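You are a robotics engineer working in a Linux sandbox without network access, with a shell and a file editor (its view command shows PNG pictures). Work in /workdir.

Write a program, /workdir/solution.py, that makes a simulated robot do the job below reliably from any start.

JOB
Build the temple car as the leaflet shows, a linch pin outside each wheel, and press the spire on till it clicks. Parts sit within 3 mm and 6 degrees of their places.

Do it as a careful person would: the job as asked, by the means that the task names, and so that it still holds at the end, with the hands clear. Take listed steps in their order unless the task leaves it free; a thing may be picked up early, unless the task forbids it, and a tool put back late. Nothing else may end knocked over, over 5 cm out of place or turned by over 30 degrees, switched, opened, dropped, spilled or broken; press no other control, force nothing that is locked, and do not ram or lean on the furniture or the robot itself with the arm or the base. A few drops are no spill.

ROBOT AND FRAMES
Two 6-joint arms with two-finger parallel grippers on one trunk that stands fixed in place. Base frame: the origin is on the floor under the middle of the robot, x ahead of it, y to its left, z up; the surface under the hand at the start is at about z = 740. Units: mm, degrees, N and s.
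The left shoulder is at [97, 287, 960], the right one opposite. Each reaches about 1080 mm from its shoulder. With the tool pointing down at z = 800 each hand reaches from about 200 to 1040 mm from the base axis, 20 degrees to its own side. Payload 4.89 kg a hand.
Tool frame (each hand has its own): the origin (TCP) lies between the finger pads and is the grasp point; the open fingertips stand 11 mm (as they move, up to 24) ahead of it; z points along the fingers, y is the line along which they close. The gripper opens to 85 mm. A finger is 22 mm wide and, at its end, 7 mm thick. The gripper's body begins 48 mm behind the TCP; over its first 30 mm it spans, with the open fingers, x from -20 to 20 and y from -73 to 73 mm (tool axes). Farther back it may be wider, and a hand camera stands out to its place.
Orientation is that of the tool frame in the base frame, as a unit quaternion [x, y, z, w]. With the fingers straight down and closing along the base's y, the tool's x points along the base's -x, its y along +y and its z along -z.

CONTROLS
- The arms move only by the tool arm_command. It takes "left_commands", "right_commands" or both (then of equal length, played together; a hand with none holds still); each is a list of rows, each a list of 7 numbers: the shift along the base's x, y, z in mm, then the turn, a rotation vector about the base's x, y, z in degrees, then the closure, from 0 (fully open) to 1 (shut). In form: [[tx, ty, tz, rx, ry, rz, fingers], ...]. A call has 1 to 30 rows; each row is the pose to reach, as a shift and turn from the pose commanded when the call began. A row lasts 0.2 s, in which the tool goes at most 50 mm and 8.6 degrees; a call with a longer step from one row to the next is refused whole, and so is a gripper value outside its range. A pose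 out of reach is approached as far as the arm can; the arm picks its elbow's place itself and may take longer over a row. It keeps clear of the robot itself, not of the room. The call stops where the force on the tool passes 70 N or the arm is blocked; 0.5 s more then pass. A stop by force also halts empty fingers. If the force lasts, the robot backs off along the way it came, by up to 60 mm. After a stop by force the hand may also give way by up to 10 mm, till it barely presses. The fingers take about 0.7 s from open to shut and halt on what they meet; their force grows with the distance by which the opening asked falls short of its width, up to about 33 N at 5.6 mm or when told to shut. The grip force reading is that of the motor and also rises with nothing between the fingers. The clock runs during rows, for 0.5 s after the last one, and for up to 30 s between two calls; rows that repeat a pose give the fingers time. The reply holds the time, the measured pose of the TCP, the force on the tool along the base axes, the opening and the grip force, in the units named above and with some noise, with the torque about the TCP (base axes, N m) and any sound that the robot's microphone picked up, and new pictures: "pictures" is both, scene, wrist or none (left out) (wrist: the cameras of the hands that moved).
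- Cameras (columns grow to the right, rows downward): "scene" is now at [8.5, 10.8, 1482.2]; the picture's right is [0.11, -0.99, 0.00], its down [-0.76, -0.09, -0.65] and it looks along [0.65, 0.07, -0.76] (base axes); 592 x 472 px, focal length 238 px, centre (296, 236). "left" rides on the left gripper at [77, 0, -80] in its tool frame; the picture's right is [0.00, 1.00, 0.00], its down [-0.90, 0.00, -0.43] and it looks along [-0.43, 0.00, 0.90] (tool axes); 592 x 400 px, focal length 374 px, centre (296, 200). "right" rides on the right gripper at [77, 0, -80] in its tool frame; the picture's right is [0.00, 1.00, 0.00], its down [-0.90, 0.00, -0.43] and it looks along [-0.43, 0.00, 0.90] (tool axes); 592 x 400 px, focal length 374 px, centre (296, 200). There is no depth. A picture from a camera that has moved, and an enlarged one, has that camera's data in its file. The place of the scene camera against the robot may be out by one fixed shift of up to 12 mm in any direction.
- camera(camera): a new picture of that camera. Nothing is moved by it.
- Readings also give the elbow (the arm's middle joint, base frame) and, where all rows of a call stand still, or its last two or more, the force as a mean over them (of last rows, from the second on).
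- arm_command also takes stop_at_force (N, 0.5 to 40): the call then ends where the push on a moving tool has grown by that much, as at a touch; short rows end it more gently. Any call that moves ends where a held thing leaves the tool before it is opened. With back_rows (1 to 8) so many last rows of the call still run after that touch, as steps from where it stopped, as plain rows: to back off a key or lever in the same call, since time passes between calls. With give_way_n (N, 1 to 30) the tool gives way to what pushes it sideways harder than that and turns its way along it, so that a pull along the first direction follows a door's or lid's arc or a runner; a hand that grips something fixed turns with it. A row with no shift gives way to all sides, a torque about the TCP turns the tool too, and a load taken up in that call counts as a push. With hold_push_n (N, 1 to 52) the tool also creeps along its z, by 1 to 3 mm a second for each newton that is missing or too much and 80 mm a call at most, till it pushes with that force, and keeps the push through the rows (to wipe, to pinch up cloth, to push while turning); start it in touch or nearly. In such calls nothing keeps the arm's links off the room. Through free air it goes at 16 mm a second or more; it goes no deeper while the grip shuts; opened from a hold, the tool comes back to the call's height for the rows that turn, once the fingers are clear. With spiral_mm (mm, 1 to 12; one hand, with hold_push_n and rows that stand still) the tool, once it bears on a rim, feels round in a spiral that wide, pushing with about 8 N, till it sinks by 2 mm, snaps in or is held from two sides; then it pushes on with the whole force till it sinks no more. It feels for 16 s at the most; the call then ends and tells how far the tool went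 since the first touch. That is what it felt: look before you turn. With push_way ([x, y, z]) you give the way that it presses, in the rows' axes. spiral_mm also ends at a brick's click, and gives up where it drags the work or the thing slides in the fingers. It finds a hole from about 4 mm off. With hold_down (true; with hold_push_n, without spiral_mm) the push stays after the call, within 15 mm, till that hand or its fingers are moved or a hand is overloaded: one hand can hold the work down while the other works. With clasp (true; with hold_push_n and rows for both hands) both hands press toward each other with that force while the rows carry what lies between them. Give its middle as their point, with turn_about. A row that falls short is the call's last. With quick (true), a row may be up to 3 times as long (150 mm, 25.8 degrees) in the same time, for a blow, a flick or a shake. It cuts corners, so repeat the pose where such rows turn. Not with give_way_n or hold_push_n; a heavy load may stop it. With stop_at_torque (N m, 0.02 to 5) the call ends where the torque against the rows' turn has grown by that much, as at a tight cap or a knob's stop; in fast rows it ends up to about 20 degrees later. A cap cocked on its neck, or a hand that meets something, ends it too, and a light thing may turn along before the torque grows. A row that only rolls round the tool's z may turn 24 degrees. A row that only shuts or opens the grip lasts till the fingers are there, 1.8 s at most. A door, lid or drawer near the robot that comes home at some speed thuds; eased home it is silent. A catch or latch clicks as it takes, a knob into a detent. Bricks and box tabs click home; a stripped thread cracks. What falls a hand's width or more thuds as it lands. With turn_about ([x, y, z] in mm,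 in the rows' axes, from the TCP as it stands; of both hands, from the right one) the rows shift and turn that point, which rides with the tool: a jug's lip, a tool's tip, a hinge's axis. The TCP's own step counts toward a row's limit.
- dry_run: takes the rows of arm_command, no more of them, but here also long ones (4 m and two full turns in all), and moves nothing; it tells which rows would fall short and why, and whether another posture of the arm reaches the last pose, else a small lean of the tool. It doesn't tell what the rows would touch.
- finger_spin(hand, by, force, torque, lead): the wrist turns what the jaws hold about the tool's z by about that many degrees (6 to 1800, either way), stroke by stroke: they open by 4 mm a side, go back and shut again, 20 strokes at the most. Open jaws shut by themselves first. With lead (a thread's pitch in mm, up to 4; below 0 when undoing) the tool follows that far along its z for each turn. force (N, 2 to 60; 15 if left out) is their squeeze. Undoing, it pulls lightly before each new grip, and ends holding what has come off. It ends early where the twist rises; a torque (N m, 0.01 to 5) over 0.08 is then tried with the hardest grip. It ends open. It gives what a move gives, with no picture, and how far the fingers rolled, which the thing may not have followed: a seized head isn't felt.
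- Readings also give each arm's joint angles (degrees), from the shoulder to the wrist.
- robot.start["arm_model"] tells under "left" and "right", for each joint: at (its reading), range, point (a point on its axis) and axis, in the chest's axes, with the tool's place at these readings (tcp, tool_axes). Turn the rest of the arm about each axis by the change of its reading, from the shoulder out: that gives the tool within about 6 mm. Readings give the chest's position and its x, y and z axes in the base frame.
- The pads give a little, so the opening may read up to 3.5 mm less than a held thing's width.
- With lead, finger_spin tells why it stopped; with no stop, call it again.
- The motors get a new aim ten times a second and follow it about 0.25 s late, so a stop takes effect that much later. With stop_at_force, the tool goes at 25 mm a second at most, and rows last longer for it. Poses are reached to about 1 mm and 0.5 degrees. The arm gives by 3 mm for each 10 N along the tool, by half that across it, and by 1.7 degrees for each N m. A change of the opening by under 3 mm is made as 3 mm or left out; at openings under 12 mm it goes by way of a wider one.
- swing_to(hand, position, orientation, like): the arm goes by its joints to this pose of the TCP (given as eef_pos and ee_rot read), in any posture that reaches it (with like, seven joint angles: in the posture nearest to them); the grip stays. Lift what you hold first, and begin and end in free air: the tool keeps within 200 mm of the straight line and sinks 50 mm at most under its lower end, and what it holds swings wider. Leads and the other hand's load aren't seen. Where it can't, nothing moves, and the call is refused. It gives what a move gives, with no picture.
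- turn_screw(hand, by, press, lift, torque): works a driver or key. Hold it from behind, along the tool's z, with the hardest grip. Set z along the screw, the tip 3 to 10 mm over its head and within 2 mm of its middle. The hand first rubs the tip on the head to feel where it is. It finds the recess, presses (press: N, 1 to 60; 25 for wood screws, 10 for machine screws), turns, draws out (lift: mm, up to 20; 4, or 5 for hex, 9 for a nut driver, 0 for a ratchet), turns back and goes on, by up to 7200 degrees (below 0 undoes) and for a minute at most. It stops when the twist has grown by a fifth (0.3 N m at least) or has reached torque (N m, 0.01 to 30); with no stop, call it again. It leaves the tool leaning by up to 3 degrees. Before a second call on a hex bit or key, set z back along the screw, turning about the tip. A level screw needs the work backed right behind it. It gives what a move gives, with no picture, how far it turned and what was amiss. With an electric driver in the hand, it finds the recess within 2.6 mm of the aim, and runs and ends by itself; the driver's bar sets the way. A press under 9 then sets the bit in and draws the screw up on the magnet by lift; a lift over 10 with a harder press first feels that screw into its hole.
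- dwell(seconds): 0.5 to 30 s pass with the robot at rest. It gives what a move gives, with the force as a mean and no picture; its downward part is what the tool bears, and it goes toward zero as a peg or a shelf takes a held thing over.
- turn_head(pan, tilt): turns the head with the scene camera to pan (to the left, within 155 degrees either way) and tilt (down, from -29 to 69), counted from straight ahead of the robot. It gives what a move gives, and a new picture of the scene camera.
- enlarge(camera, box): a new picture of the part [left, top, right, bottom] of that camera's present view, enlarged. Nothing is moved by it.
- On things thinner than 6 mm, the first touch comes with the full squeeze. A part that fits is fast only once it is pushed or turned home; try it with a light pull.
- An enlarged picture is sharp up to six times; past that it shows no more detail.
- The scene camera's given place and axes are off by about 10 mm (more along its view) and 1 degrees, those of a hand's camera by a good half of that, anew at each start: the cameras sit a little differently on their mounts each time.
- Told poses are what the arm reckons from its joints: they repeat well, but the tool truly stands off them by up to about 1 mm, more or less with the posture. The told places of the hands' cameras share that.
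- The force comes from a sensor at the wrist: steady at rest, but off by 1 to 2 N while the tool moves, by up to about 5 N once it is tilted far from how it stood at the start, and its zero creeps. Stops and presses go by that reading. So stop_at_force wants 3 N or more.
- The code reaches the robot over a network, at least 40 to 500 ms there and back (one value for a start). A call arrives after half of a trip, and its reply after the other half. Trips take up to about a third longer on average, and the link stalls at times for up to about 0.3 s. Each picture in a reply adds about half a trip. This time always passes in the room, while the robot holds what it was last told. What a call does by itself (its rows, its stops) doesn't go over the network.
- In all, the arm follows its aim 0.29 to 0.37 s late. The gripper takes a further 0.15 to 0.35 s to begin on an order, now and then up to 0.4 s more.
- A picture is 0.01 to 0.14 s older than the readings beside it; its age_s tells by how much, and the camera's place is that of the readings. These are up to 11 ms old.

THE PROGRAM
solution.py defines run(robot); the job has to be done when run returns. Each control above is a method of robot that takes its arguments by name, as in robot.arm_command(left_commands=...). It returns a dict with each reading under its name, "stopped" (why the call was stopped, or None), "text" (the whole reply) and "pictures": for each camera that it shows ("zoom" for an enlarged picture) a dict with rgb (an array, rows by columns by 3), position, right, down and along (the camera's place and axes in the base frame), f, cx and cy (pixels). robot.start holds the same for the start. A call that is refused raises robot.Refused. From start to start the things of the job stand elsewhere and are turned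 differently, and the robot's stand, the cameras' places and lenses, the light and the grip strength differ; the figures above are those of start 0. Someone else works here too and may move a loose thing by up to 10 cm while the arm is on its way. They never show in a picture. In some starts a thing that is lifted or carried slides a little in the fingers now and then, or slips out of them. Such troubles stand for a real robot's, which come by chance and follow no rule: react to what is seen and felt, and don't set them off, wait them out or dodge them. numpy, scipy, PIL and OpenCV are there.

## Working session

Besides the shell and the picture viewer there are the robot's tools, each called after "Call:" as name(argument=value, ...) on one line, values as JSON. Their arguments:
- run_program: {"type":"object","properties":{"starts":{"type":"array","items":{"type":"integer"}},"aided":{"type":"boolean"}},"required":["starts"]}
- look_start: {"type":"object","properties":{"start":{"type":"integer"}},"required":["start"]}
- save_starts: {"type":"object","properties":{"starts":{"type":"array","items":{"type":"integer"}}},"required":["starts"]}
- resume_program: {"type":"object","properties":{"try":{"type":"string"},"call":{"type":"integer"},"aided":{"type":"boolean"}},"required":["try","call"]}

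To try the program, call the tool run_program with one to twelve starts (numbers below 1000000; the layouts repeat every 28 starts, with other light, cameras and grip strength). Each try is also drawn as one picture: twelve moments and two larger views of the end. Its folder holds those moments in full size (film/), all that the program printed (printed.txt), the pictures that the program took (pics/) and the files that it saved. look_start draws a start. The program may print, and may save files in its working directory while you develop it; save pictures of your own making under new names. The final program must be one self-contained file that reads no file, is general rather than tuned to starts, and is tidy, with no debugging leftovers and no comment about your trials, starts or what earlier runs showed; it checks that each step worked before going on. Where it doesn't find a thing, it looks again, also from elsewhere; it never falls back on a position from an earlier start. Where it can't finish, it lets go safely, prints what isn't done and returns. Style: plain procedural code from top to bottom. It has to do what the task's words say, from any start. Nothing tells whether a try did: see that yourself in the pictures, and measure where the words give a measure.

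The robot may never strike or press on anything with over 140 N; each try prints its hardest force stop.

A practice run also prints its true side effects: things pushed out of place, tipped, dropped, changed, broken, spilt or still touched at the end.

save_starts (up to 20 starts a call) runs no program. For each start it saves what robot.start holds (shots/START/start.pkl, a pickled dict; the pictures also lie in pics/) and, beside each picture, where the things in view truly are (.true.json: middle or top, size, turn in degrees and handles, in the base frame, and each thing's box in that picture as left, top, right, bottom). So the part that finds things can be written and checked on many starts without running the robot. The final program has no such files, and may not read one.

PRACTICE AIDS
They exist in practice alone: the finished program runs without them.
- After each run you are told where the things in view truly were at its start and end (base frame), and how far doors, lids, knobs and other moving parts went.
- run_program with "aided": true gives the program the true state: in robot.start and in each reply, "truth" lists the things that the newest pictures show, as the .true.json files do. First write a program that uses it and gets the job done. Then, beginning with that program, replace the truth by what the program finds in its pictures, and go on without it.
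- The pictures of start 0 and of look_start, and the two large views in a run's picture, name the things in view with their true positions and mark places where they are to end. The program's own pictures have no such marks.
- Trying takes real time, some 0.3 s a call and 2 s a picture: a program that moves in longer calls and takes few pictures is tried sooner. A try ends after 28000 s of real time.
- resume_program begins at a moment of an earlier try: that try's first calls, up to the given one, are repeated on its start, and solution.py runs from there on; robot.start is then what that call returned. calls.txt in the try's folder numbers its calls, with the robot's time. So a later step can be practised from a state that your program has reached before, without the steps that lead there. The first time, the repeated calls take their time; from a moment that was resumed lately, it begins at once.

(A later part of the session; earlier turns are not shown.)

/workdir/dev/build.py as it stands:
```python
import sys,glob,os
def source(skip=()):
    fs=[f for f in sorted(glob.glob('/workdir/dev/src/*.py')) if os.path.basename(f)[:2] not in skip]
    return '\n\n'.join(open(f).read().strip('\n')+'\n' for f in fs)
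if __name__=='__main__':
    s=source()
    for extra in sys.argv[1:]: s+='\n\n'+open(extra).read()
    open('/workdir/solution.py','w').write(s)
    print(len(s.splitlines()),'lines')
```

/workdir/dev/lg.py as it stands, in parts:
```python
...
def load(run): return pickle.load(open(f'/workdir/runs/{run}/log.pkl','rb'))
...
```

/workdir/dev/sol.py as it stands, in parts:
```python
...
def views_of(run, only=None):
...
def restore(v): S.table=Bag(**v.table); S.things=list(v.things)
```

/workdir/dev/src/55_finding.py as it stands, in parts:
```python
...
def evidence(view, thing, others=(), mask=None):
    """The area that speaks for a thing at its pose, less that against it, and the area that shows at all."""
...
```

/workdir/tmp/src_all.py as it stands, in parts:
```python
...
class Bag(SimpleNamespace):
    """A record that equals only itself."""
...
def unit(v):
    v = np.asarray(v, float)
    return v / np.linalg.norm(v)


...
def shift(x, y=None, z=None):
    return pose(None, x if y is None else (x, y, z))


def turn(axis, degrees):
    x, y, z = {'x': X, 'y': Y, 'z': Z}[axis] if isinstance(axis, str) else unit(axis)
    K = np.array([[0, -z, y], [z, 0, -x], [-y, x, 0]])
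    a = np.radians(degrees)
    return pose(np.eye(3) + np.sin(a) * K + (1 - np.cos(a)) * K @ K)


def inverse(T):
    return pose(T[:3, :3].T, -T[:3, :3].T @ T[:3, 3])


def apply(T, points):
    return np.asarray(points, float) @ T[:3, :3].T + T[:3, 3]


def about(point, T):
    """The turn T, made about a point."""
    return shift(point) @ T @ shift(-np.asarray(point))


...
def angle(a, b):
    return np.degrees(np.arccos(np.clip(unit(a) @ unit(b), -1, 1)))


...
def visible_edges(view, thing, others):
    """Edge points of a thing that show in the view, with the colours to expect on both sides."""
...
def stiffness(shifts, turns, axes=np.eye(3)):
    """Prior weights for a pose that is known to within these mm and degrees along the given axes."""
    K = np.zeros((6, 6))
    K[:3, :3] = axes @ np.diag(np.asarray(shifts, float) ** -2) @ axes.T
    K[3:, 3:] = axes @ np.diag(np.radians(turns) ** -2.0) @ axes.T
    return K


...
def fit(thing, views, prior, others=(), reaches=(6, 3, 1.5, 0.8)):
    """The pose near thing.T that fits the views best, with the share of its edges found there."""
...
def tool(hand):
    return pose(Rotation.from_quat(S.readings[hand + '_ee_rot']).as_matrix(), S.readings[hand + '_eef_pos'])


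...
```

Call:
run_program(starts=[1,6], aided=true)

```text
start 1: the program ran to its end; ended at 1410 s after 461 calls; force stops 0; side effects: none; picture: runs/015_start1/film.png
truly, at the start (base frame, mm): car body middle [669.0, 11.0, 779.0], turned -92.0 degrees; car wheel middle [656.0, 377.0, 768.0], turned -11.0 degrees; linch pin middle [631.0, -108.0, 746.0], turned 111.0 degrees; car pillar middle [530.0, 280.0, 787.0], turned -90.0 degrees; car wheel middle [696.0, 188.0, 768.0], turned -80.0 degrees; linch pin middle [493.0, 135.0, 746.0], turned -72.0 degrees; car pillar middle [590.0, 280.0, 787.0], turned -90.0 degrees; car wheel middle [539.0, -131.0, 768.0], turned -118.0 degrees; linch pin middle [650.0, -284.0, 746.0], turned -43.0 degrees; car pillar middle [530.0, -280.0, 787.0], turned -90.0 degrees; car wheel middle [489.0, 55.0, 768.0], turned 13.0 degrees; linch pin middle [824.0, 4.0, 746.0], turned -28.0 degrees; car pillar middle [590.0, -280.0, 787.0], turned -90.0 degrees; little brass urn middle [818.0, 171.0, 765.0], turned -13.0 degrees; car canopy middle [802.0, 410.0, 795.0], turned -88.0 degrees; green roof tier middle [611.0, -427.0, 752.0], turned -105.0 degrees
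truly, at the end (base frame, mm): car body middle [669.0, 11.0, 779.0], turned -92.0 degrees; car wheel middle [621.0, -43.0, 771.0], turned 88.0 degrees; linch pin middle [626.0, 88.0, 777.0], turned 130.0 degrees; car pillar middle [530.0, 280.0, 787.0], turned -90.0 degrees; car wheel middle [713.0, -47.0, 771.0], turned -92.0 degrees; car pillar middle [590.0, 280.0, 787.0], turned -90.0 degrees; car wheel middle [716.0, 66.0, 771.0], turned -92.0 degrees; car pillar middle [530.0, -280.0, 787.0], turned -90.0 degrees; car wheel middle [625.0, 70.0, 771.0], turned 88.0 degrees; car pillar middle [590.0, -280.0, 787.0], turned -90.0 degrees; little brass urn middle [818.0, 171.0, 765.0], turned -13.0 degrees; car canopy middle [802.0, 410.0, 795.0], turned -88.0 degrees; green roof tier middle [611.0, -427.0, 752.0], turned -105.0 degrees; red roof tier middle [554.0, 479.0, 752.0], turned -18.0 degrees; yellow roof tier middle [847.0, -366.0, 752.0], turned -49.0 degrees; brass spire middle [696.0, -151.0, 752.0], turned 111.0 degrees
Setback: the pin sits askew in the fingers
Setback: stopped in row 18 (left hand): the held thing left the tool; the commanded pose is now the measured one
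Setback: no pin is to be seen on the table
Setback: no pin is to be seen on the table
Setback: no pin is to be seen on the table
Setback: no pin is to be seen on the table
Setback: no pin is to be seen on the table
Setback: no pin is to be seen on the table
Setback: no pin is to be seen on the table
Setback: no pin is to be seen on the table
Setback: no pin is to be seen on the table
Not done: a pin is not mounted; a urn is not mounted; a pillar is not mounted; a pillar is not mounted; a pillar is not mounted; a pillar is not mounted; a canopy is not mounted; a green tier is not mounted; a red tier is not mounted; a yellow tier is not mounted; a spire is not mounted; the spire has not clicked

start 6: the program ran to its end; ended at 1626 s after 750 calls; force stops 0; side effects: none; picture: runs/015_start6/film.png
truly, at the start (base frame, mm): car body middle [841.0, -94.0, 779.0], turned 13.0 degrees; car wheel middle [691.0, -140.0, 768.0], turned -127.0 degrees; linch pin middle [836.0, 47.0, 746.0], turned -152.0 degrees; car pillar middle [680.0, 180.0, 787.0], turned -90.0 degrees; car wheel middle [726.0, 96.0, 769.0], turned -58.0 degrees; car pillar middle [740.0, 180.0, 787.0], turned -90.0 degrees; car wheel middle [696.0, -606.0, 768.0], turned 122.0 degrees; linch pin middle [827.0, -334.0, 746.0], turned 117.0 degrees; car pillar middle [680.0, -380.0, 787.0], turned -90.0 degrees; car wheel middle [1007.0, -79.0, 768.0], turned -3.0 degrees; linch pin middle [809.0, -487.0, 746.0], turned -103.0 degrees; car pillar middle [740.0, -380.0, 787.0], turned -90.0 degrees; little brass urn middle [652.0, -42.0, 765.0], turned 113.0 degrees; car canopy middle [932.0, 225.0, 795.0], turned -95.0 degrees; green roof tier middle [960.0, -436.0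, 752.0], turned -115.0 degrees; red roof tier middle [799.0, 321.0, 752.0], turned 90.0 degrees
truly, at the end (base frame, mm): car body middle [802.0, -113.0, 779.0], turned -35.0 degrees; car pillar middle [810.0, -155.0, 853.0], turned -125.0 degrees; car wheel middle [729.0, -118.0, 771.0], turned -35.0 degrees; car pillar middle [845.0, -104.0, 853.0], turned -51.0 degrees; car wheel middle [782.0, -43.0, 771.0], turned 145.0 degrees; car pillar middle [795.0, -70.0, 853.0], turned -65.0 degrees; car pillar middle [759.0, -120.0, 853.0], turned -65.0 degrees; little brass urn middle [802.0, -112.0, 831.0], turned 107.0 degrees; car canopy middle [900.0, 460.0, 795.0], turned -132.0 degrees; green roof tier middle [960.0, -436.0, 752.0], turned -115.0 degrees; red roof tier middle [799.0, 321.0, 752.0], turned 90.0 degrees; yellow roof tier middle [688.0, -468.0, 752.0], turned -175.0 degrees; brass spire middle [846.0, -401.0, 752.0], turned -170.0 degrees
Setback: the urn sits askew in the fingers
Not done: a canopy is not mounted; a green tier is not mounted; a red tier is not mounted; a yellow tier is not mounted; a spire is not mounted; the spire has not clicked
```

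```bash
cd /workdir; grep -v -e ' score ' -e ' -> ' -e confirm -e '^  ' -e ' cal ' runs/015_start1/log.txt | cut -c1-200 | awk '$1>400' | head -70
```

```text
 402.4 c159 v61 load right left pin share 0.89 35 moved [-0.86  0.33  0.04] [-0.    0.81 -0.46] w 4.8
 411.8 c164 v62 load left left pin share 0.81 58 moved [-0.11 -0.13 -0.14] [ 0.32  0.84 -0.07] w 12.0
 422.0 c167 v63 car 0.96 340 moved [-0.12 -0.19  0.05] -0.04
 422.0 c167 v63 mount left pin 6 gap 3.37 yaw -91.93
 426.4 c169 v64 load left left pin share 0.68 41 moved [ 0.04  0.05 -0.1 ] [ 0.09  0.05 -0.02] w 12.0
 431.2 c170 v64 insert pin (0, 0) met False out -0.13 at [-0.25 -0.37] F [-0.2 -0.5 -0.1]
 435.2 c173 v65 car 0.93 320 moved [0.19 0.51 0.26] 0.15
 435.2 c173 v65 seated pin 6 ('share', 1.0, 36, 'score', np.float64(1.88), array([ 0.27, -0.52, -2.25]), np.float64(0.9))
 435.2 c173 v65 == step pin
 441.8 c175 v66 pick left pin [824.3   4.6 745.9] give gap 8.99 open 15.8 yaw -116.8 slant 0.0
 451.1 c179 v67 load left left pin share 0.8 61 moved [0.08 0.01 0.15] [ 0.   -0.33  0.36] w 4.8
 451.1 c179 v67 meeting left [ 615. -189.  815.] [ 0.3  -0.64  0.71] [-0.91 -0.42  0.  ]
 456.6 c181 v68 load left left pin share 0.75 67 moved [-0.01  0.19 -1.56] [ 0.    0.14 -1.22] w 4.8
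 469.7 c188 v70 load right right pin share 0.95 57 moved [0.03 0.37 0.61] [-0.79 -0.12 -0.03] w 12.0
 482.2 c191 v71 car 0.91 374 moved [-0.27 -0.25 -0.18] -0.22
 482.2 c191 v71 mount right pin 4 gap 3.31 yaw 88.03
 486.9 c193 v72 load right right pin share 0.85 34 moved [ 3.96 -0.3  -5.75] [ 0.13 -0.54  0.03] w 12.0
 486.9 c193 v72 TROUBLE the pin sits askew in the fingers
 491.1 c194 v72 put down pin [ 831.42 -135.12  740.8 ]
 500.6 c197 v73 load right right pin share 0.83 52 moved [-2.01 -0.13  3.04] [ 0.05 -1.02  0.03] w 12.0
 509.1 c202 v74 == step pin
 514.9 c204 v75 == step pin
 537.0 c213 v85 leaflet [876.  40. 740.] 3.75 30.6
 537.0 c213 v85 survey 
 537.0 c213 v85 == step pin
 566.2 c216 v86 pick left pin [679.2 281.1 745.9] give gap 15.44 open 15.8 yaw 51.82 slant 0.0
 575.2 c220 v87 load left left pin share 0.87 55 moved [-0.56  0.01  0.36] [-0.    0.28 -0.03] w 4.3
 575.2 c220 v87 meeting left [ 615. -189.  816.] [ 0.3  -0.64  0.71] [-0.91 -0.42  0.  ]
 582.4 c222 v87    stop: stopped in row 18 (left hand): the held thing left the tool; the commanded pose is now the measured  {'left': [0.4, -0.1, -0.2]}
 586.6 c222 v87 TROUBLE stopped in row 18 (left hand): the held thing left the tool; the commanded pose is now the measured one
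 586.6 c222 v87 == step pin
 614.4 c232 v97 leaflet [873.  37. 740.] 4.5 17.3
 614.4 c232 v97 survey 
 614.4 c232 v97 == step pin
 614.4 c232 v97 move aside pin [ 622. -266.  746.] 2
 644.9 c235 v98 pick right pin [ 621.7 -266.7  745.9] spare gap 13.1 open 23 yaw -101.07 slant 0.0
 654.5 c239 v99 load right right pin share 0.94 82 moved [0.14 0.23 0.45] [ 0.   -0.6   1.58] w 11.5
 654.5 c239 v99 put down pin [ 668.07 -292.8   745.96]
 657.7 c241 v100 load right right pin share 0.96 82 moved [-0.05 -0.    0.12] [ 0.   -0.3   0.02] w 11.5
 666.3 c246 v101 == step pin
 671.2 c248 v102 pick right pin [ 680.  -279.9  745.9] give gap 22.14 open 15.8 yaw -133.72 slant 0.0
 680.2 c252 v103 meeting right [ 635. -171.  815.] [ 0.3  -0.64 -0.71] [ 0.3  -0.64  0.71]
 690.2 c256 v105 load right left pin share 0.83 35 moved [0.61 0.11 0.46] [ 0.   -0.72 -0.14] w 4.3
 699.4 c261 v106 load left left pin share 0.89 56 moved [-0.38  0.06 -0.94] [-0.08  0.86  0.02] w 11.5
 714.8 c265 v107 car 0.94 281 moved [ 0.21  0.22 -0.01] 0.11
 714.8 c265 v107 mount left pin 4 gap 2.69 yaw 88.19
 719.0 c267 v108 load left left pin share 0.56 43 moved [ 0.15  0.03 -0.29] [ 0.07  0.1  -0.02] w 11.5
 723.6 c268 v108 insert pin (0, 0) met False out 0.63 at [-0.16 -0.11] F [-0.2 -0.6 -0.6]
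 727.6 c271 v109 car 0.94 334 moved [-0.03 -0.6   0.33] -0.09
 727.6 c271 v109 seated pin 4 ('share', 0.97, 36, 'score', np.float64(1.84), array([-0.57, -0.73, -2.14]), np.float64(1.6))
 727.6 c271 v109 == step pin
 744.2 c276 v117 leaflet [873.  40. 740.] 4.5 17.0
 744.2 c276 v117 survey 
 766.7 c279 v118 car 0.95 483 moved [ 0.1  -0.08 -0.15] -0.02
 774.4 c282 v119 car 0.97 458 moved [-0.02  0.03 -0.44] 0.07
 778.8 c284 v120 car 0.96 473 moved [-0.14  0.45 -0.18] 0.12
 786.7 c287 v121 car 0.93 506 moved [-0.05 -0.33 -0.28] 0.01
 791.9 c289 v122 car 0.96 483 moved [-0.24  0.04 -0.12] -0.0
 799.9 c292 v123 car 0.97 462 moved [ 0.22  0.24 -0.23] 0.08
 799.9 c292 v123 seated pin 5 None
 799.9 c292 v123 TROUBLE no pin is to be seen on the table
 799.9 c292 v123 == step pin
 817.3 c297 v131 leaflet [873.  40. 740.] 4.5 31.0
 817.3 c297 v131 survey 
 842.7 c300 v132 car 0.95 486 moved [ 0.08  0.1  -0.33] 0.03
 850.6 c303 v133 car 0.97 459 moved [ 0.24  0.07 -0.42] 0.04
 855.0 c305 v134 car 0.93 478 moved [ 0.05  0.24 -0.28] 0.06
 863.0 c308 v135 car 0.94 509 moved [-0.02 -0.42 -0.12] -0.0
 868.2 c310 v136 car 0.95 484 moved [-0.02 -0.08 -0.33] -0.01
 876.1 c313 v137 car 0.98 459 moved [ 0.3   0.18 -0.23] 0.05
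```

```bash
cd /workdir; grep -v -e ' score ' -e ' -> ' -e confirm -e '^  ' -e ' cal ' -e ' car ' runs/015_start6/log.txt | cut -c1-170 | tail -75
```

```text
1326.0 c602 v196    stop: stopped in row 4 (left hand): the force on the tool changed by as much as was asked; the commanded p {'left': [0.4, -0.2, 1.7]}
1331.4 c605 v197 == step canopy
1331.4 c605 v197 == step canopy
1331.4 c605 v197 move aside canopy [920. 460. 794.] 1
1333.4 c607 v198 pick left canopy [919.9 460.  794.2] mount gap 40.0 open 21 yaw -38.27 slant 0.0
1342.6 c611 v199 load left left canopy share 0.83 334 moved [ 0.28 -0.2  -0.66] [-0.16 -0.15  0.05] w 10.0
1342.6 c611 v199 put down canopy [920.   460.   739.08]
1344.6 c613 v200 load left left canopy share 0.79 340 moved [ 0.01 -0.   -0.03] [-0. -0.  0.] w 10.0
1347.7 c615 v200    stop: stopped in row 4 (left hand): the force on the tool changed by as much as was asked; the commanded p {'left': [0.7, 0.0, 1.9]}
1352.8 c618 v201 == step canopy
1352.8 c618 v201 move aside canopy [920. 460. 794.] 1
1354.9 c620 v202 pick left canopy [919.8 460.3 794.2] mount gap 40.0 open 21 yaw -38.32 slant 0.0
1364.0 c624 v203 load left left canopy share 0.74 356 moved [ 0.44 -0.21 -1.21] [-0.26  0.54  0.08] w 10.0
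1364.0 c624 v203 put down canopy [920.   460.   739.08]
1366.0 c626 v204 load left left canopy share 0.75 355 moved [ 0.   -0.   -0.01] [ 0.02 -0.01 -0.  ] w 10.0
1374.3 c631 v205 == step canopy
1374.3 c631 v205 move aside canopy [920. 460. 794.] 1
1389.7 c633 v206 shove left canopy [919.95 459.98 794.24] [-43.   0.   0.]
1404.9 c640 v207 == step canopy
1404.9 c640 v207 == step canopy
1404.9 c640 v207 move aside canopy [889. 459. 794.] 1
1409.9 c642 v208 pick left canopy [889.4 458.1 794.2] mount gap 40.0 open 21 yaw -85.71 slant 0.0
1419.3 c646 v209 load left left canopy share 0.87 231 moved [-0.01 -0.02 -1.  ] [ 0.07 -0.03 -0.07] w 9.6
1419.3 c646 v209 put down canopy [900.   460.   739.08]
1421.3 c648 v210 load left left canopy share 0.85 231 moved [-0.04  0.01  0.02] [-0.02  0.03 -0.  ] w 9.6
1429.8 c653 v211 == step canopy
1429.8 c653 v211 move aside canopy [900. 461. 794.] 1
1431.9 c655 v212 pick left canopy [900.2 461.1 794.2] mount gap 40.0 open 21 yaw -85.72 slant 0.0
1440.7 c659 v213 load left left canopy share 0.88 228 moved [ 0.3   0.01 -0.77] [-0.05 -0.12  0.49] w 9.6
1440.7 c659 v213 put down canopy [900.   460.   739.08]
1442.8 c661 v214 load left left canopy share 0.87 229 moved [ 0.02  0.02 -0.02] [ 0.04 -0.01  0.02] w 9.6
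1446.1 c663 v214    stop: stopped in row 4 (left hand): the force on the tool changed by as much as was asked; the commanded p {'left': [0.5, -0.4, 1.5]}
1451.7 c666 v215 == step canopy
1451.7 c666 v215 move aside canopy [900. 460. 794.] 1
1453.7 c668 v216 pick left canopy [900.3 460.6 794.2] mount gap 40.0 open 21 yaw -85.73 slant 0.0
1463.0 c672 v217 load left left canopy share 0.86 231 moved [ 0.11  0.03 -0.86] [-0.   -0.14 -0.02] w 9.6
1463.0 c672 v217 put down canopy [900.   460.   739.08]
1465.0 c674 v218 load left left canopy share 0.86 230 moved [ 0.01 -0.02 -0.  ] [-0.02 -0.01 -0.01] w 9.6
1473.6 c679 v219 == step canopy
1473.6 c679 v219 move aside canopy [900. 461. 794.] 1
1480.1 c681 v220 shove left canopy [900.25 460.54 794.24] [43.  0.  0.]
1495.5 c688 v221 == step canopy
1495.5 c688 v221 move aside canopy [918. 461. 794.] 1
1498.9 c690 v222 pick left canopy [917.6 460.9 794.2] mount gap 40.0 open 21 yaw -10.63 slant 0.0
1508.0 c694 v223 load left left canopy share 0.73 261 moved [ 0.26 -0.12 -0.72] [ 0.06  0.13 -0.3 ] w 10.0
1508.0 c694 v223 put down canopy [920.   460.   739.08]
1510.0 c696 v224 load left left canopy share 0.72 261 moved [ 0.03  0.01 -0.03] [-0.   -0.01  0.  ] w 10.0
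1513.3 c698 v224    stop: stopped in row 4 (left hand): the force on the tool changed by as much as was asked; the commanded p {'left': [0.7, 0.2, 1.6]}
1518.5 c701 v225 == step canopy
1518.5 c701 v225 == step canopy
1518.5 c701 v225 move aside canopy [920. 461. 794.] 1
1520.7 c703 v226 pick left canopy [919.6 460.3 794.2] mount gap 40.0 open 21 yaw -25.7 slant 0.0
1530.3 c707 v227 load left left canopy share 0.69 303 moved [ 0.34 -0.1  -0.46] [-0.18  0.12  0.31] w 9.6
1530.3 c707 v227 put down canopy [920.   460.   739.08]
1532.7 c709 v228 load left left canopy share 0.69 304 moved [ 0.   -0.02  0.02] [ 0.06 -0.04 -0.02] w 9.6
1536.4 c711 v228    stop: stopped in row 4 (left hand): the force on the tool changed by as much as was asked; the commanded p {'left': [0.3, -0.1, 1.5]}
1542.1 c714 v229 == step canopy
1542.1 c714 v229 move aside canopy [920. 460. 794.] 1
1544.1 c716 v230 pick left canopy [920.1 459.4 794.2] mount gap 40.0 open 21 yaw -25.62 slant 0.0
1553.2 c720 v231 load left left canopy share 0.68 303 moved [ 0.39 -0.14 -0.77] [-0.03  0.03 -0.16] w 9.6
1553.2 c720 v231 put down canopy [920.   460.   739.08]
1555.5 c722 v232 load left left canopy share 0.68 303 moved [-0.01 -0.01 -0.  ] [-0.01 -0.02  0.  ] w 9.6
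1559.3 c724 v232    stop: stopped in row 4 (left hand): the force on the tool changed by as much as was asked; the commanded p {'left': [0.5, 0.0, 1.7]}
1565.3 c727 v233 == step canopy
1565.3 c727 v233 move aside canopy [920. 460. 794.] 1
1581.4 c729 v234 shove left canopy [920.04 459.61 794.24] [-43.   0.   0.]
1596.7 c736 v235 == step canopy
1596.7 c736 v235 == step canopy
1596.7 c736 v235 move aside canopy [890. 458. 794.] 1
1601.9 c738 v236 pick left canopy [890.6 457.8 794.2] mount gap 40.0 open 21 yaw -87.06 slant 0.0
1611.5 c742 v237 load left left canopy share 0.87 234 moved [ 0.47  0.02 -1.22] [-0.03  0.25  0.22] w 9.6
1611.5 c742 v237 put down canopy [900.   460.   739.08]
1613.5 c744 v238 load left left canopy share 0.88 234 moved [ 0.03  0.01 -0.04] [ 0.02 -0.    0.  ] w 9.6
1616.5 c746 v238    stop: stopped in row 4 (left hand): the force on the tool changed by as much as was asked; the commanded p {'left': [0.4, 0.1, 1.3]}
1626.3 c750 v239 end 2405.15
```

```bash
cd /workdir/dev; cat v.py sol.py; python3 v.py 015_start1 71,72,73,74,75,76; grep -e 'c20[0-9] ' -e 'c19[3-9] ' ../runs/015_start1/log.txt | cut -c1-170 | head -50
```

```text
import sys
from sol import *
# v.py run idx[,idx..] [scale] : overlay of the things known at each view
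run=sys.argv[1]; idx=[int(i) for i in sys.argv[2].split(',')]; sc=float(sys.argv[3]) if len(sys.argv)>3 else 1
V=views_of(run,idx); ims=[]
for i in idx:
    v=V[i]; restore(v)
    for t in v.things:
        if t.state=='held' and np.linalg.norm((v.tool@t.hold)[:3,3]-t.T[:3,3])<60: t.T=v.tool@t.hold
    near=[t for t in v.things if t.name!='leaflet' and inside(v,project(v,middle(t)),-150) and (middle(t)-v.T[:3,3])@v.T[:3,2]>30]
    ims.append(overlay(v,near) if '-n' not in sys.argv else v.rgb)
sheet(ims,'/workdir/tmp/v.png',2 if len(ims)<5 else 3,sc,idx)
import build, pickle
exec(compile(build.source(),'/workdir/tmp/src_all.py','exec'))
open('/workdir/tmp/src_all.py','w').write(build.source())
from lg import load, sheet
def overlay(view,things,others=(),match=0,scale=1,crop=None):
    im=np.ascontiguousarray(view.rgb.copy()); off=np.zeros(2)
    if crop is not None:
        px=np.concatenate([project(view,apply(t.T,t.shape.skin)) for t in things]); lo=np.maximum(px.min(0)-8,0).astype(int); hi=np.minimum(px.max(0)+8,im.shape[1::-1]).astype(int)
        if (hi-lo).min()>4: im=im[lo[1]:hi[1],lo[0]:hi[0]]; off=lo
        scale=min(crop[0]/im.shape[1],crop[1]/im.shape[0])
    if scale!=1: im=cv2.resize(im,None,fx=scale,fy=scale,interpolation=cv2.INTER_CUBIC)
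    for t in things:
        e=visible_edges(view,t,[o for o in list(things)+list(others) if o is not t])
        if not len(e.points): continue
        px=project(view,apply(t.T,e.points))
        for p in px: cv2.circle(im,tuple(int(v) for v in ((p-off)*scale-0.5)*16),16,(0,255,255),-1,cv2.LINE_AA,4)
        if match:
            q,w=match_edges(view,e,t.T,match)
            for p,k in zip(q,w):
                if k>0.3: cv2.circle(im,tuple(int(v) for v in ((p-off)*scale-0.5)*16),14,(255,0,255),-1,cv2.LINE_AA,4)
    return im
def classimg(view):
    m=colours_of(view); pal=np.array([[255,0,0],[0,200,0],[255,200,0],[0,120,255],[255,255,255]],np.float32)
    k=m[:5].argmax(0); return (pal[k]*m[:5].max(0)[...,None]).astype(np.uint8)
def views_of(run, only=None):
    out=[]; f=open(f'/workdir/runs/{run}/views.pkl','rb')
    while True:
        try: d=pickle.load(f)
        except Exception: break
        if only is not None and len(out) not in only: out.append(None); continue
        v=Bag(**d)
        for M in (v.T,v.told): u,_,w=np.linalg.svd(M[:3,:3]); M[:3,:3]=u@w
        v.rgb=cv2.imdecode(v.png,1); v.colours=None
        v.fingers=[Bag(shape=finger_shape(round(v.width,1)),T=v.tool)] if v.width is not None else []
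        v.things=[Bag(shape=SHAPES[t['name']],share=0,**t) for t in v.things]
        out.append(v)
    return out
def restore(v): S.table=Bag(**v.table); S.things=list(v.things)
 486.9 c193 v72 load right right pin share 0.85 34 moved [ 3.96 -0.3  -5.75] [ 0.13 -0.54  0.03] w 12.0
 486.9 c193 v72 TROUBLE the pin sits askew in the fingers
 491.1 c194 v72 put down pin [ 831.42 -135.12  740.8 ]
 500.6 c197 v73 load right right pin share 0.83 52 moved [-2.01 -0.13  3.04] [ 0.05 -1.02  0.03] w 12.0
 509.1 c202 v74 confirm pin [ 811.6 -145.1  745.9] moved [-8.7 -4.5 -0. ] agree 0.6 share 0.71 56
 509.1 c202 v74 == step pin
 514.9 c204 v75 confirm pin [ 814.5 -143.   745.9] moved [ 2.9  2.2 -0. ] agree -0.27 share 0.32 92
 514.9 c204 v75 pin 0.0 [736. -23. 746.] score 32 for 2 of 23 share 0.11 18
 514.9 c204 v75 -> None
 514.9 c204 v75 -> None
 514.9 c204 v75 -> None
 514.9 c204 v75 -> None
 514.9 c204 v75 == step pin
 517.3 c206 v76 confirm pin rack [ 751.4 -206.3  750.5] moved [ 1.1 -1.4 -0. ] agree 0.91 share 0.55 101
 517.3 c206 v76 confirm spire [ 697.2 -151.5  752.9] moved [ 0.1 -0.5 -0. ] agree 0.72 share 0.88 121
 517.3 c206 v76 pin 0.0 [731.  -6. 746.] score 38 for 3 of 11 share 0.13 30
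 517.3 c206 v76 -> None
 517.3 c206 v76 -> None
 519.9 c208 v77 confirm pin rack [ 750.1 -206.1  750.5] moved [-1.3  0.2 -0. ] agree 0.9 share 0.84 76
 519.9 c208 v77 confirm yellow tier [ 847.6 -366.7  752. ] moved [-0.1 -0.5 -0. ] agree 0.9 share 0.99 185
 519.9 c208 v77 confirm wheel rack [ 634.7 -200.1  744. ] moved [-2.6 -0.5 -0. ] agree 0.76 share 0.56 36
 519.9 c208 v77 confirm spire [ 697.4 -151.6  752.9] moved [ 0.2 -0.  -0. ] agree 0.66 share 0.85 72
 519.9 c208 v77 pin 0.0 [743. -30. 746.] score 17 for -8 of 84 share 0.22 50
 519.9 c208 v77 -> None
 519.9 c208 v77 -> None
```

View /workdir/tmp/v.png

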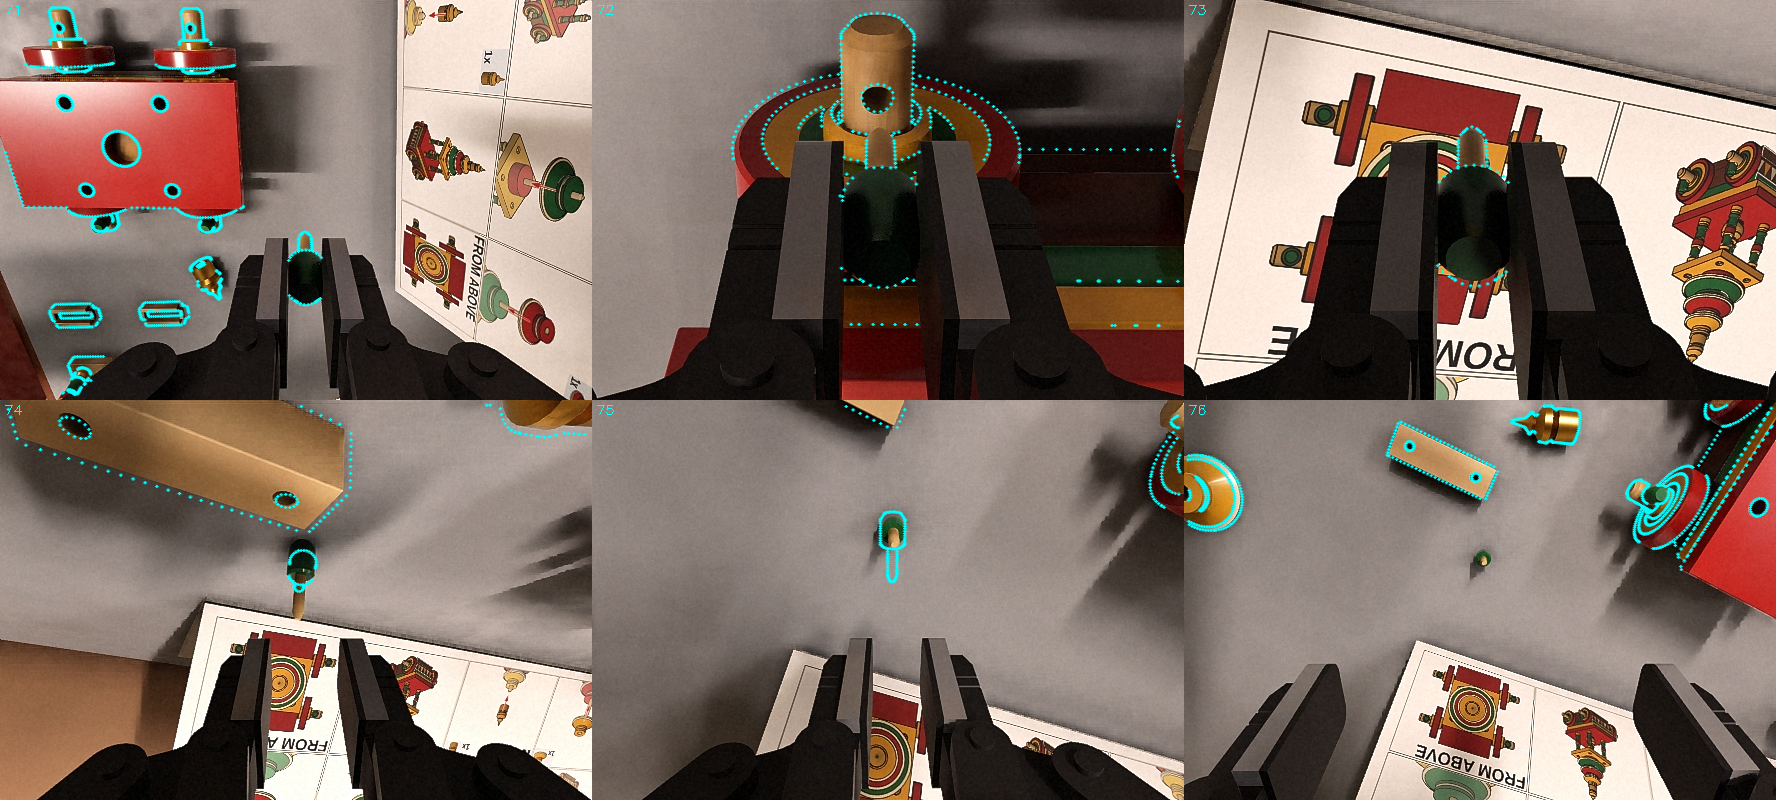

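```bash
cd /workdir/dev; grep -n -B8 -A8 'TROUBLE' ../runs/015_start6/log.txt | grep -v -e ' score ' -e ' -> ' -e confirm | cut -c1-170; grep -e shove -e 'move aside' -e ' site ' -e slid ../runs/015_start6/log.txt | cut -c1-150 | head -24
```

```text
382- 687.5 c288 v99 == step urn
385- 690.9 c290 v100 pick right urn [650.9 -41.9 764.6] mount gap 40.0 open 42.5 yaw -30.0 slant 0.0
386- 700.0 c294 v101 load right right urn share 0.7 90 moved [ 1.12  0.12 -0.  ] [ 0.13  0.23 -0.01] w 31.6
387- 703.4 c296 v102 car 0.92 286 moved [ 0.44 -0.22  0.17] -0.18
388- 703.4 c296 v102 mount right urn 8 gap 4.91 yaw -34.86
389- 706.3 c298 v103 load right right urn share 0.57 54 moved [-0.18 -0.37 -3.56] [ -0.04 -22.4   -0.13] w 31.6
390: 706.3 c298 v103 TROUBLE the urn sits askew in the fingers
391- 710.8 c299 v103 put down urn [ 800.   -500.    739.08]
392- 714.3 c301 v104 load right right urn share 0.75 91 moved [0.46 0.36 3.54] [ 0.07 21.71  0.02] w 31.6
394- 722.9 c306 v105 == step urn
397- 725.5 c308 v106 pick right urn [ 799.4 -499.1  764.6] mount gap 40.0 open 42.5 yaw -64.56 slant 0.0
398- 734.6 c312 v107 load right right urn share 0.7 91 moved [ 0.83  0.06 -1.01] [ 0.12  0.26 -0.01] w 31.6
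 101.3 c44 v21 site [-40. -40.   0.] 24.0 9.68 ['wheel']
 101.3 c44 v21 move aside wheel [ 691. -140.  768.] 2
 153.2 c58 v25 site [-40. -40.   0.] 24.0 1.0 []
 177.0 c69 v28 slid True False [-0.12  0.8   0.2 ] 0.35
 177.0 c69 v28 site [ 0. 20.  0.] 24.0 7.23 []
 198.0 c80 v31 slid True False [ 0.39 -0.   -0.  ] 0.28
 198.0 c80 v31 site [0. 0. 0.] 0.0 4.8 []
 299.1 c125 v47 move aside wheel [1007.  -80.  768.] 1
 557.2 c232 v83 move aside pin [987.  -7. 745.] 1
 569.8 c235 v84 shove left pin [986.62  -7.06 745.02] [-37.24  21.5    0.  ]
 585.2 c242 v85 move aside pin [962.  19. 744.] 1
 592.9 c244 v86 shove left pin [962.38  19.11 744.45] [-43.   0.   0.]
 608.3 c251 v87 move aside pin [921.  34. 745.] 2
 837.3 c362 v125 move aside pillar [740. 180. 786.] 2
 867.8 c376 v129 move aside pillar [719. 420. 786.] 1
 889.8 c389 v133 move aside pillar [720. 422. 786.] 1
 911.3 c402 v137 move aside pillar [719. 419. 786.] 1
 923.3 c405 v138 move aside pillar [721. 419. 786.] 1
 928.2 c407 v139 shove left pillar [720.61 418.71 786.08] [43.  0.  0.]
1016.0 c446 v151 move aside canopy [932. 225. 794.] 1
1046.3 c460 v155 move aside canopy [940. 419. 794.] 1
1067.8 c473 v159 move aside canopy [940. 419. 794.] 1
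1089.3 c486 v163 move aside canopy [940. 420. 794.] 1
1107.2 c489 v164 shove left canopy [940.29 419.5  794.24] [-43.   0.   0.]
```

View /workdir/runs/015_start6/film.png

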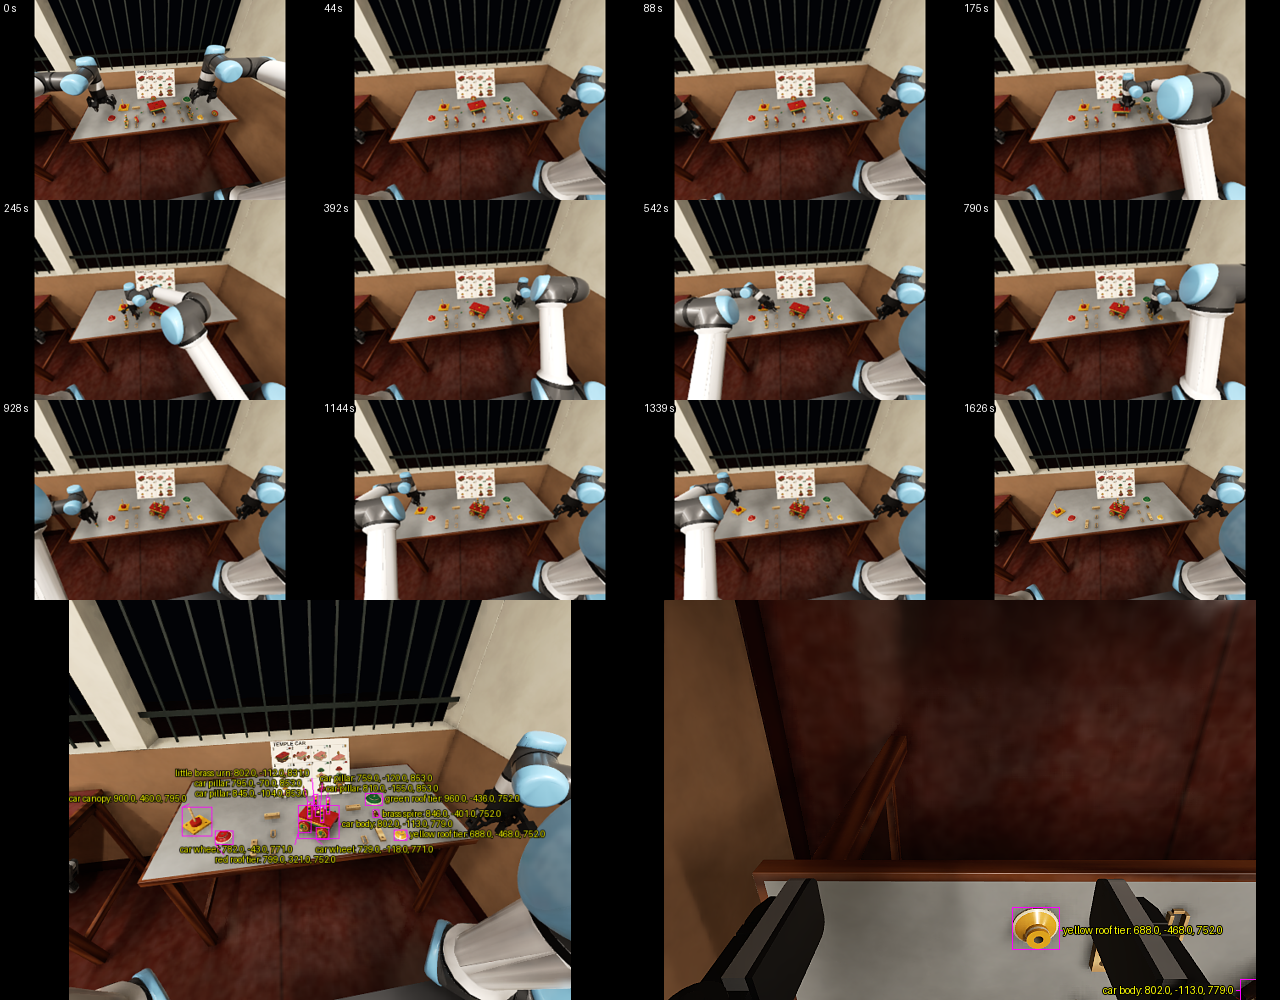

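```bash
cd /workdir/dev
cat t13.py; python3 - <<'E'
import json,glob
d=json.load(open(sorted(glob.glob('/workdir/shots/6/pics/*scene.true.json'))[0]))
print(type(d), len(d)); 
L=d if isinstance(d,list) else d.get('things',d)
print(json.dumps(L[0])[:500]); print([t['name'] for t in L])
E
```

```text
from t12 import *
import collections
R=collections.defaultdict(list)
for run in sys.argv[1:]:
    for i,v in enumerate(views_of(run)):
        if 'check_load' not in v.caller: continue
        t=next(t for t in v.things if t.state=='held'); restore(v)
        if np.linalg.norm((v.tool@t.hold)[:3,3]-t.T[:3,3])>3: continue
        t.T=v.tool@t.hold; others=[o for o in v.things if o is not t]
        f=fit(t,[v],stiffness([20,.5,20],[.5,2,2],v.tool[:3,:3]),others,(4,2,1,.6)); f.name=t.name
        m=true_mid(v,f)
        if m is not None and f.count>40: R[t.name,round(abs(t.hold[2,2])),v.caller[-4] if t.name=='pin' else ''].append(np.r_[(middle(t)-m)@v.tool[:3,:3],(middle(f)-m)@v.tool[:3,:3],f.share*10])
for k,r in R.items(): r=np.array(r); print(k,len(r),'before',r[:,:3].mean(0),r[:,:3].std(0),'free fit',r[:,3:].mean(0),r[:,3:].std(0))
<class 'dict'> 2
{"name": "car body", "centre": [841.0, -94.0, 779.0], "size": [176.0, 162.0, 78.0], "yaw": 13.0, "tilt": 0, "foot_top_z": [740.0, 818.0], "box": [265, 236, 312, 274]}
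['car body', 'car wheel', 'linch pin', 'car pillar', 'car wheel', 'car pillar', 'car wheel', 'linch pin', 'car pillar', 'car wheel', 'linch pin', 'car pillar', 'little brass urn', 'car canopy', 'green roof tier', 'red roof tier']
```

```bash
cd /workdir/dev; cat > t15.py <<'E'
from sol import *
import sys,pickle
# cache rival fits for every own-camera load view, under simulated slides
out=[]
for run in sys.argv[1:]:
    seen=set()
    for i,v in enumerate(views_of(run)):
        if 'check_load' not in v.caller: continue
        t=next(t for t in v.things if t.state=='held'); restore(v)
        if np.linalg.norm((v.tool@t.hold)[:3,3]-t.T[:3,3])>3: continue
        if run=='015_start6' and (i>160 or i==104) or run=='015_start1' and i==73: continue
        frame=v.tool; others=[o for o in v.things if o is not t]; t.T=frame@t.hold
        if len(visible_edges(v,t,others).points)<35: continue
        down=-frame[2,:3]*(1,0,1)
        prior=stiffness([0.7+2*abs(down[0]),0.5,2.5],[0.5,2,2],frame[:3,:3])
        ref=fit(t,[v],prior,others,(4,2,1,.6)); true=inverse(frame)@ref.T
        rng=np.random.default_rng(i)
        cases=[('none',np.eye(4)),('slide',shift(-rng.uniform(3,9)*unit(down))),('rot',about(18*Z,turn('y',rng.choice([-1,1])*rng.uniform(5,15))))]
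        for kind,P in cases:
            hold=t.hold if kind=='none' else P@true
            slides=[('0',np.eye(4))]+[('g',shift(far*unit(down))) for far in (5,10)]+[('r',about(18*Z,turn('y',a))) for a in (10,-10)]
            fs=[]
            for tag,s in slides:
                f=fit(Bag(shape=t.shape,T=frame@s@hold),[v],prior,others,(4,2,1,.6))
                e=evidence(v,f,others)
                fs.append((tag,inverse(frame)@f.T,f.share,f.count,e))
            out.append(dict(run=run,i=i,name=t.name,kind=kind,true=true,hold=hold,fits=fs,caller=v.caller[-4]))
pickle.dump(out,open('/workdir/tmp/rivals_%s.pkl'%sys.argv[1],'wb')); print(len(out))
E
(time python3 t15.py 010_start0 015_start1 > ../tmp/a.txt 2>&1 &  python3 t15.py 015_start6 010_start8 010_start1; wait) 2>&1 | tail -5; cat ../tmp/a.txt
```

```text
real	0m51.161s
user	0m49.124s
sys	0m1.463s
240
243
```

```bash
cd /workdir/dev; cat > t16.py <<'E'
from sol import *
import glob,collections
D=sum((pickle.load(open(f,'rb')) for f in glob.glob('/workdir/tmp/rivals_*.pkl')),[])
def err(d,H):
    a,b=H[:3,3],d['true'][:3,3]
    e=apply(inverse(d['true']),a)
    return np.hypot(*e[:2]),abs(e[2]),angle(H[:3,2],d['true'][:3,2])
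def rule_old(d):
    best=d['fits'][0]
    for f in d['fits'][1:]:
        if best[2]<0.7 and f[2]>best[2]+0.12 and f[3]>20: best=f
    return best
def mk(k,lam,margin,gate=0.85):
    def rule(d):
        sc=lambda f: f[3]*(f[2]-lam)
        best=d['fits'][0]
        for f in d['fits'][1:]:
            if best[2]<gate and sc(f)>sc(best)+margin*max(best[3],30) and f[2]>k: best=f
        return best
    return rule
for nm,rule in [('first',lambda d:d['fits'][0]),('old',rule_old),('a',mk(.55,.3,.1)),('b',mk(.55,.3,.05)),('c',mk(.5,0,.1)),('d',mk(.6,.3,.15))]:
    R=collections.defaultdict(list)
    for d in D:
        f=rule(d); e=err(d,f[1]); R[d['kind'],d['name'].split()[-1]].append(e[0]>1.5 or e[1]>3.5 or e[2]>5)
    print(nm,' | '.join(k+': '+' '.join('%s %d/%d'%(n,sum(r),len(r)) for (kk,n),r in sorted(R.items()) if kk==k) for k in ('none','slide','rot')))
for d in D:
    f=d['fits'][0]
    if d['kind']=='none' and f[2]<0.6: print(d['run'],d['i'],d['name'],d['caller'],[(g[0],round(g[2],2),g[3]) for g in d['fits']])
E
python3 t16.py
```

```text
first none: canopy 0/6 pillar 0/24 pin 0/64 spire 0/4 tier 0/6 urn 0/10 wheel 0/47 | slide: canopy 0/6 pillar 0/24 pin 7/64 spire 1/4 tier 0/6 urn 2/10 wheel 0/47 | rot: canopy 0/6 pillar 3/24 pin 46/64 spire 1/4 tier 0/6 urn 5/10 wheel 0/47
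old none: canopy 0/6 pillar 0/24 pin 0/64 spire 0/4 tier 0/6 urn 0/10 wheel 0/47 | slide: canopy 0/6 pillar 0/24 pin 5/64 spire 0/4 tier 0/6 urn 0/10 wheel 0/47 | rot: canopy 0/6 pillar 0/24 pin 39/64 spire 1/4 tier 0/6 urn 2/10 wheel 0/47
a none: canopy 0/6 pillar 0/24 pin 1/64 spire 0/4 tier 0/6 urn 0/10 wheel 0/47 | slide: canopy 0/6 pillar 0/24 pin 5/64 spire 0/4 tier 0/6 urn 0/10 wheel 0/47 | rot: canopy 0/6 pillar 0/24 pin 39/64 spire 1/4 tier 0/6 urn 4/10 wheel 0/47
b none: canopy 0/6 pillar 0/24 pin 3/64 spire 0/4 tier 0/6 urn 0/10 wheel 0/47 | slide: canopy 0/6 pillar 0/24 pin 5/64 spire 0/4 tier 0/6 urn 0/10 wheel 0/47 | rot: canopy 0/6 pillar 0/24 pin 34/64 spire 0/4 tier 0/6 urn 4/10 wheel 0/47
c none: canopy 0/6 pillar 0/24 pin 1/64 spire 0/4 tier 0/6 urn 0/10 wheel 0/47 | slide: canopy 0/6 pillar 0/24 pin 5/64 spire 0/4 tier 0/6 urn 0/10 wheel 0/47 | rot: canopy 0/6 pillar 0/24 pin 40/64 spire 1/4 tier 0/6 urn 3/10 wheel 0/47
d none: canopy 0/6 pillar 0/24 pin 1/64 spire 0/4 tier 0/6 urn 0/10 wheel 0/47 | slide: canopy 0/6 pillar 0/24 pin 4/64 spire 1/4 tier 0/6 urn 0/10 wheel 0/47 | rot: canopy 0/6 pillar 0/24 pin 38/64 spire 1/4 tier 0/6 urn 5/10 wheel 0/47
010_start0 77 pin insert [('0', 0.59, 46), ('g', 0.59, 46), ('g', 0.35, 37), ('r', 0.61, 46), ('r', 0.44, 39)]
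010_start0 94 urn insert [('0', 0.52, 93), ('g', 0.52, 93), ('g', 0.43, 87), ('r', 0.44, 105), ('r', 0.39, 67)]
010_start0 95 urn insert [('0', 0.52, 88), ('g', 0.52, 88), ('g', 0.51, 85), ('r', 0.53, 87), ('r', 0.34, 64)]
010_start0 100 urn insert [('0', 0.56, 84), ('g', 0.56, 85), ('g', 0.49, 85), ('r', 0.54, 91), ('r', 0.4, 60)]
010_start0 146 spire hand_over [('0', 0.59, 81), ('g', 0.61, 79), ('g', 0.12, 69), ('r', 0.59, 100), ('r', 0.58, 71)]
010_start0 148 spire insert [('0', 0.54, 72), ('g', 0.53, 73), ('g', 0.31, 67), ('r', 0.59, 83), ('r', 0.55, 62)]
015_start1 108 pin insert [('0', 0.56, 43), ('g', 0.54, 41), ('g', 0.2, 41), ('r', 0.55, 44), ('r', 0.42, 43)]
015_start6 103 urn insert [('0', 0.45, 91), ('g', 0.46, 91), ('g', 0.4, 85), ('r', 0.38, 104), ('r', 0.52, 64)]
015_start6 109 urn insert [('0', 0.45, 91), ('g', 0.45, 91), ('g', 0.39, 82), ('r', 0.38, 108), ('r', 0.28, 65)]
010_start8 61 pin insert [('0', 0.54, 41), ('g', 0.62, 39), ('g', 0.18, 49), ('r', 0.56, 43), ('r', 0.39, 41)]
010_start8 62 pin insert [('0', 0.54, 41), ('g', 0.51, 41), ('g', 0.16, 49), ('r', 0.51, 43), ('r', 0.38, 45)]
```

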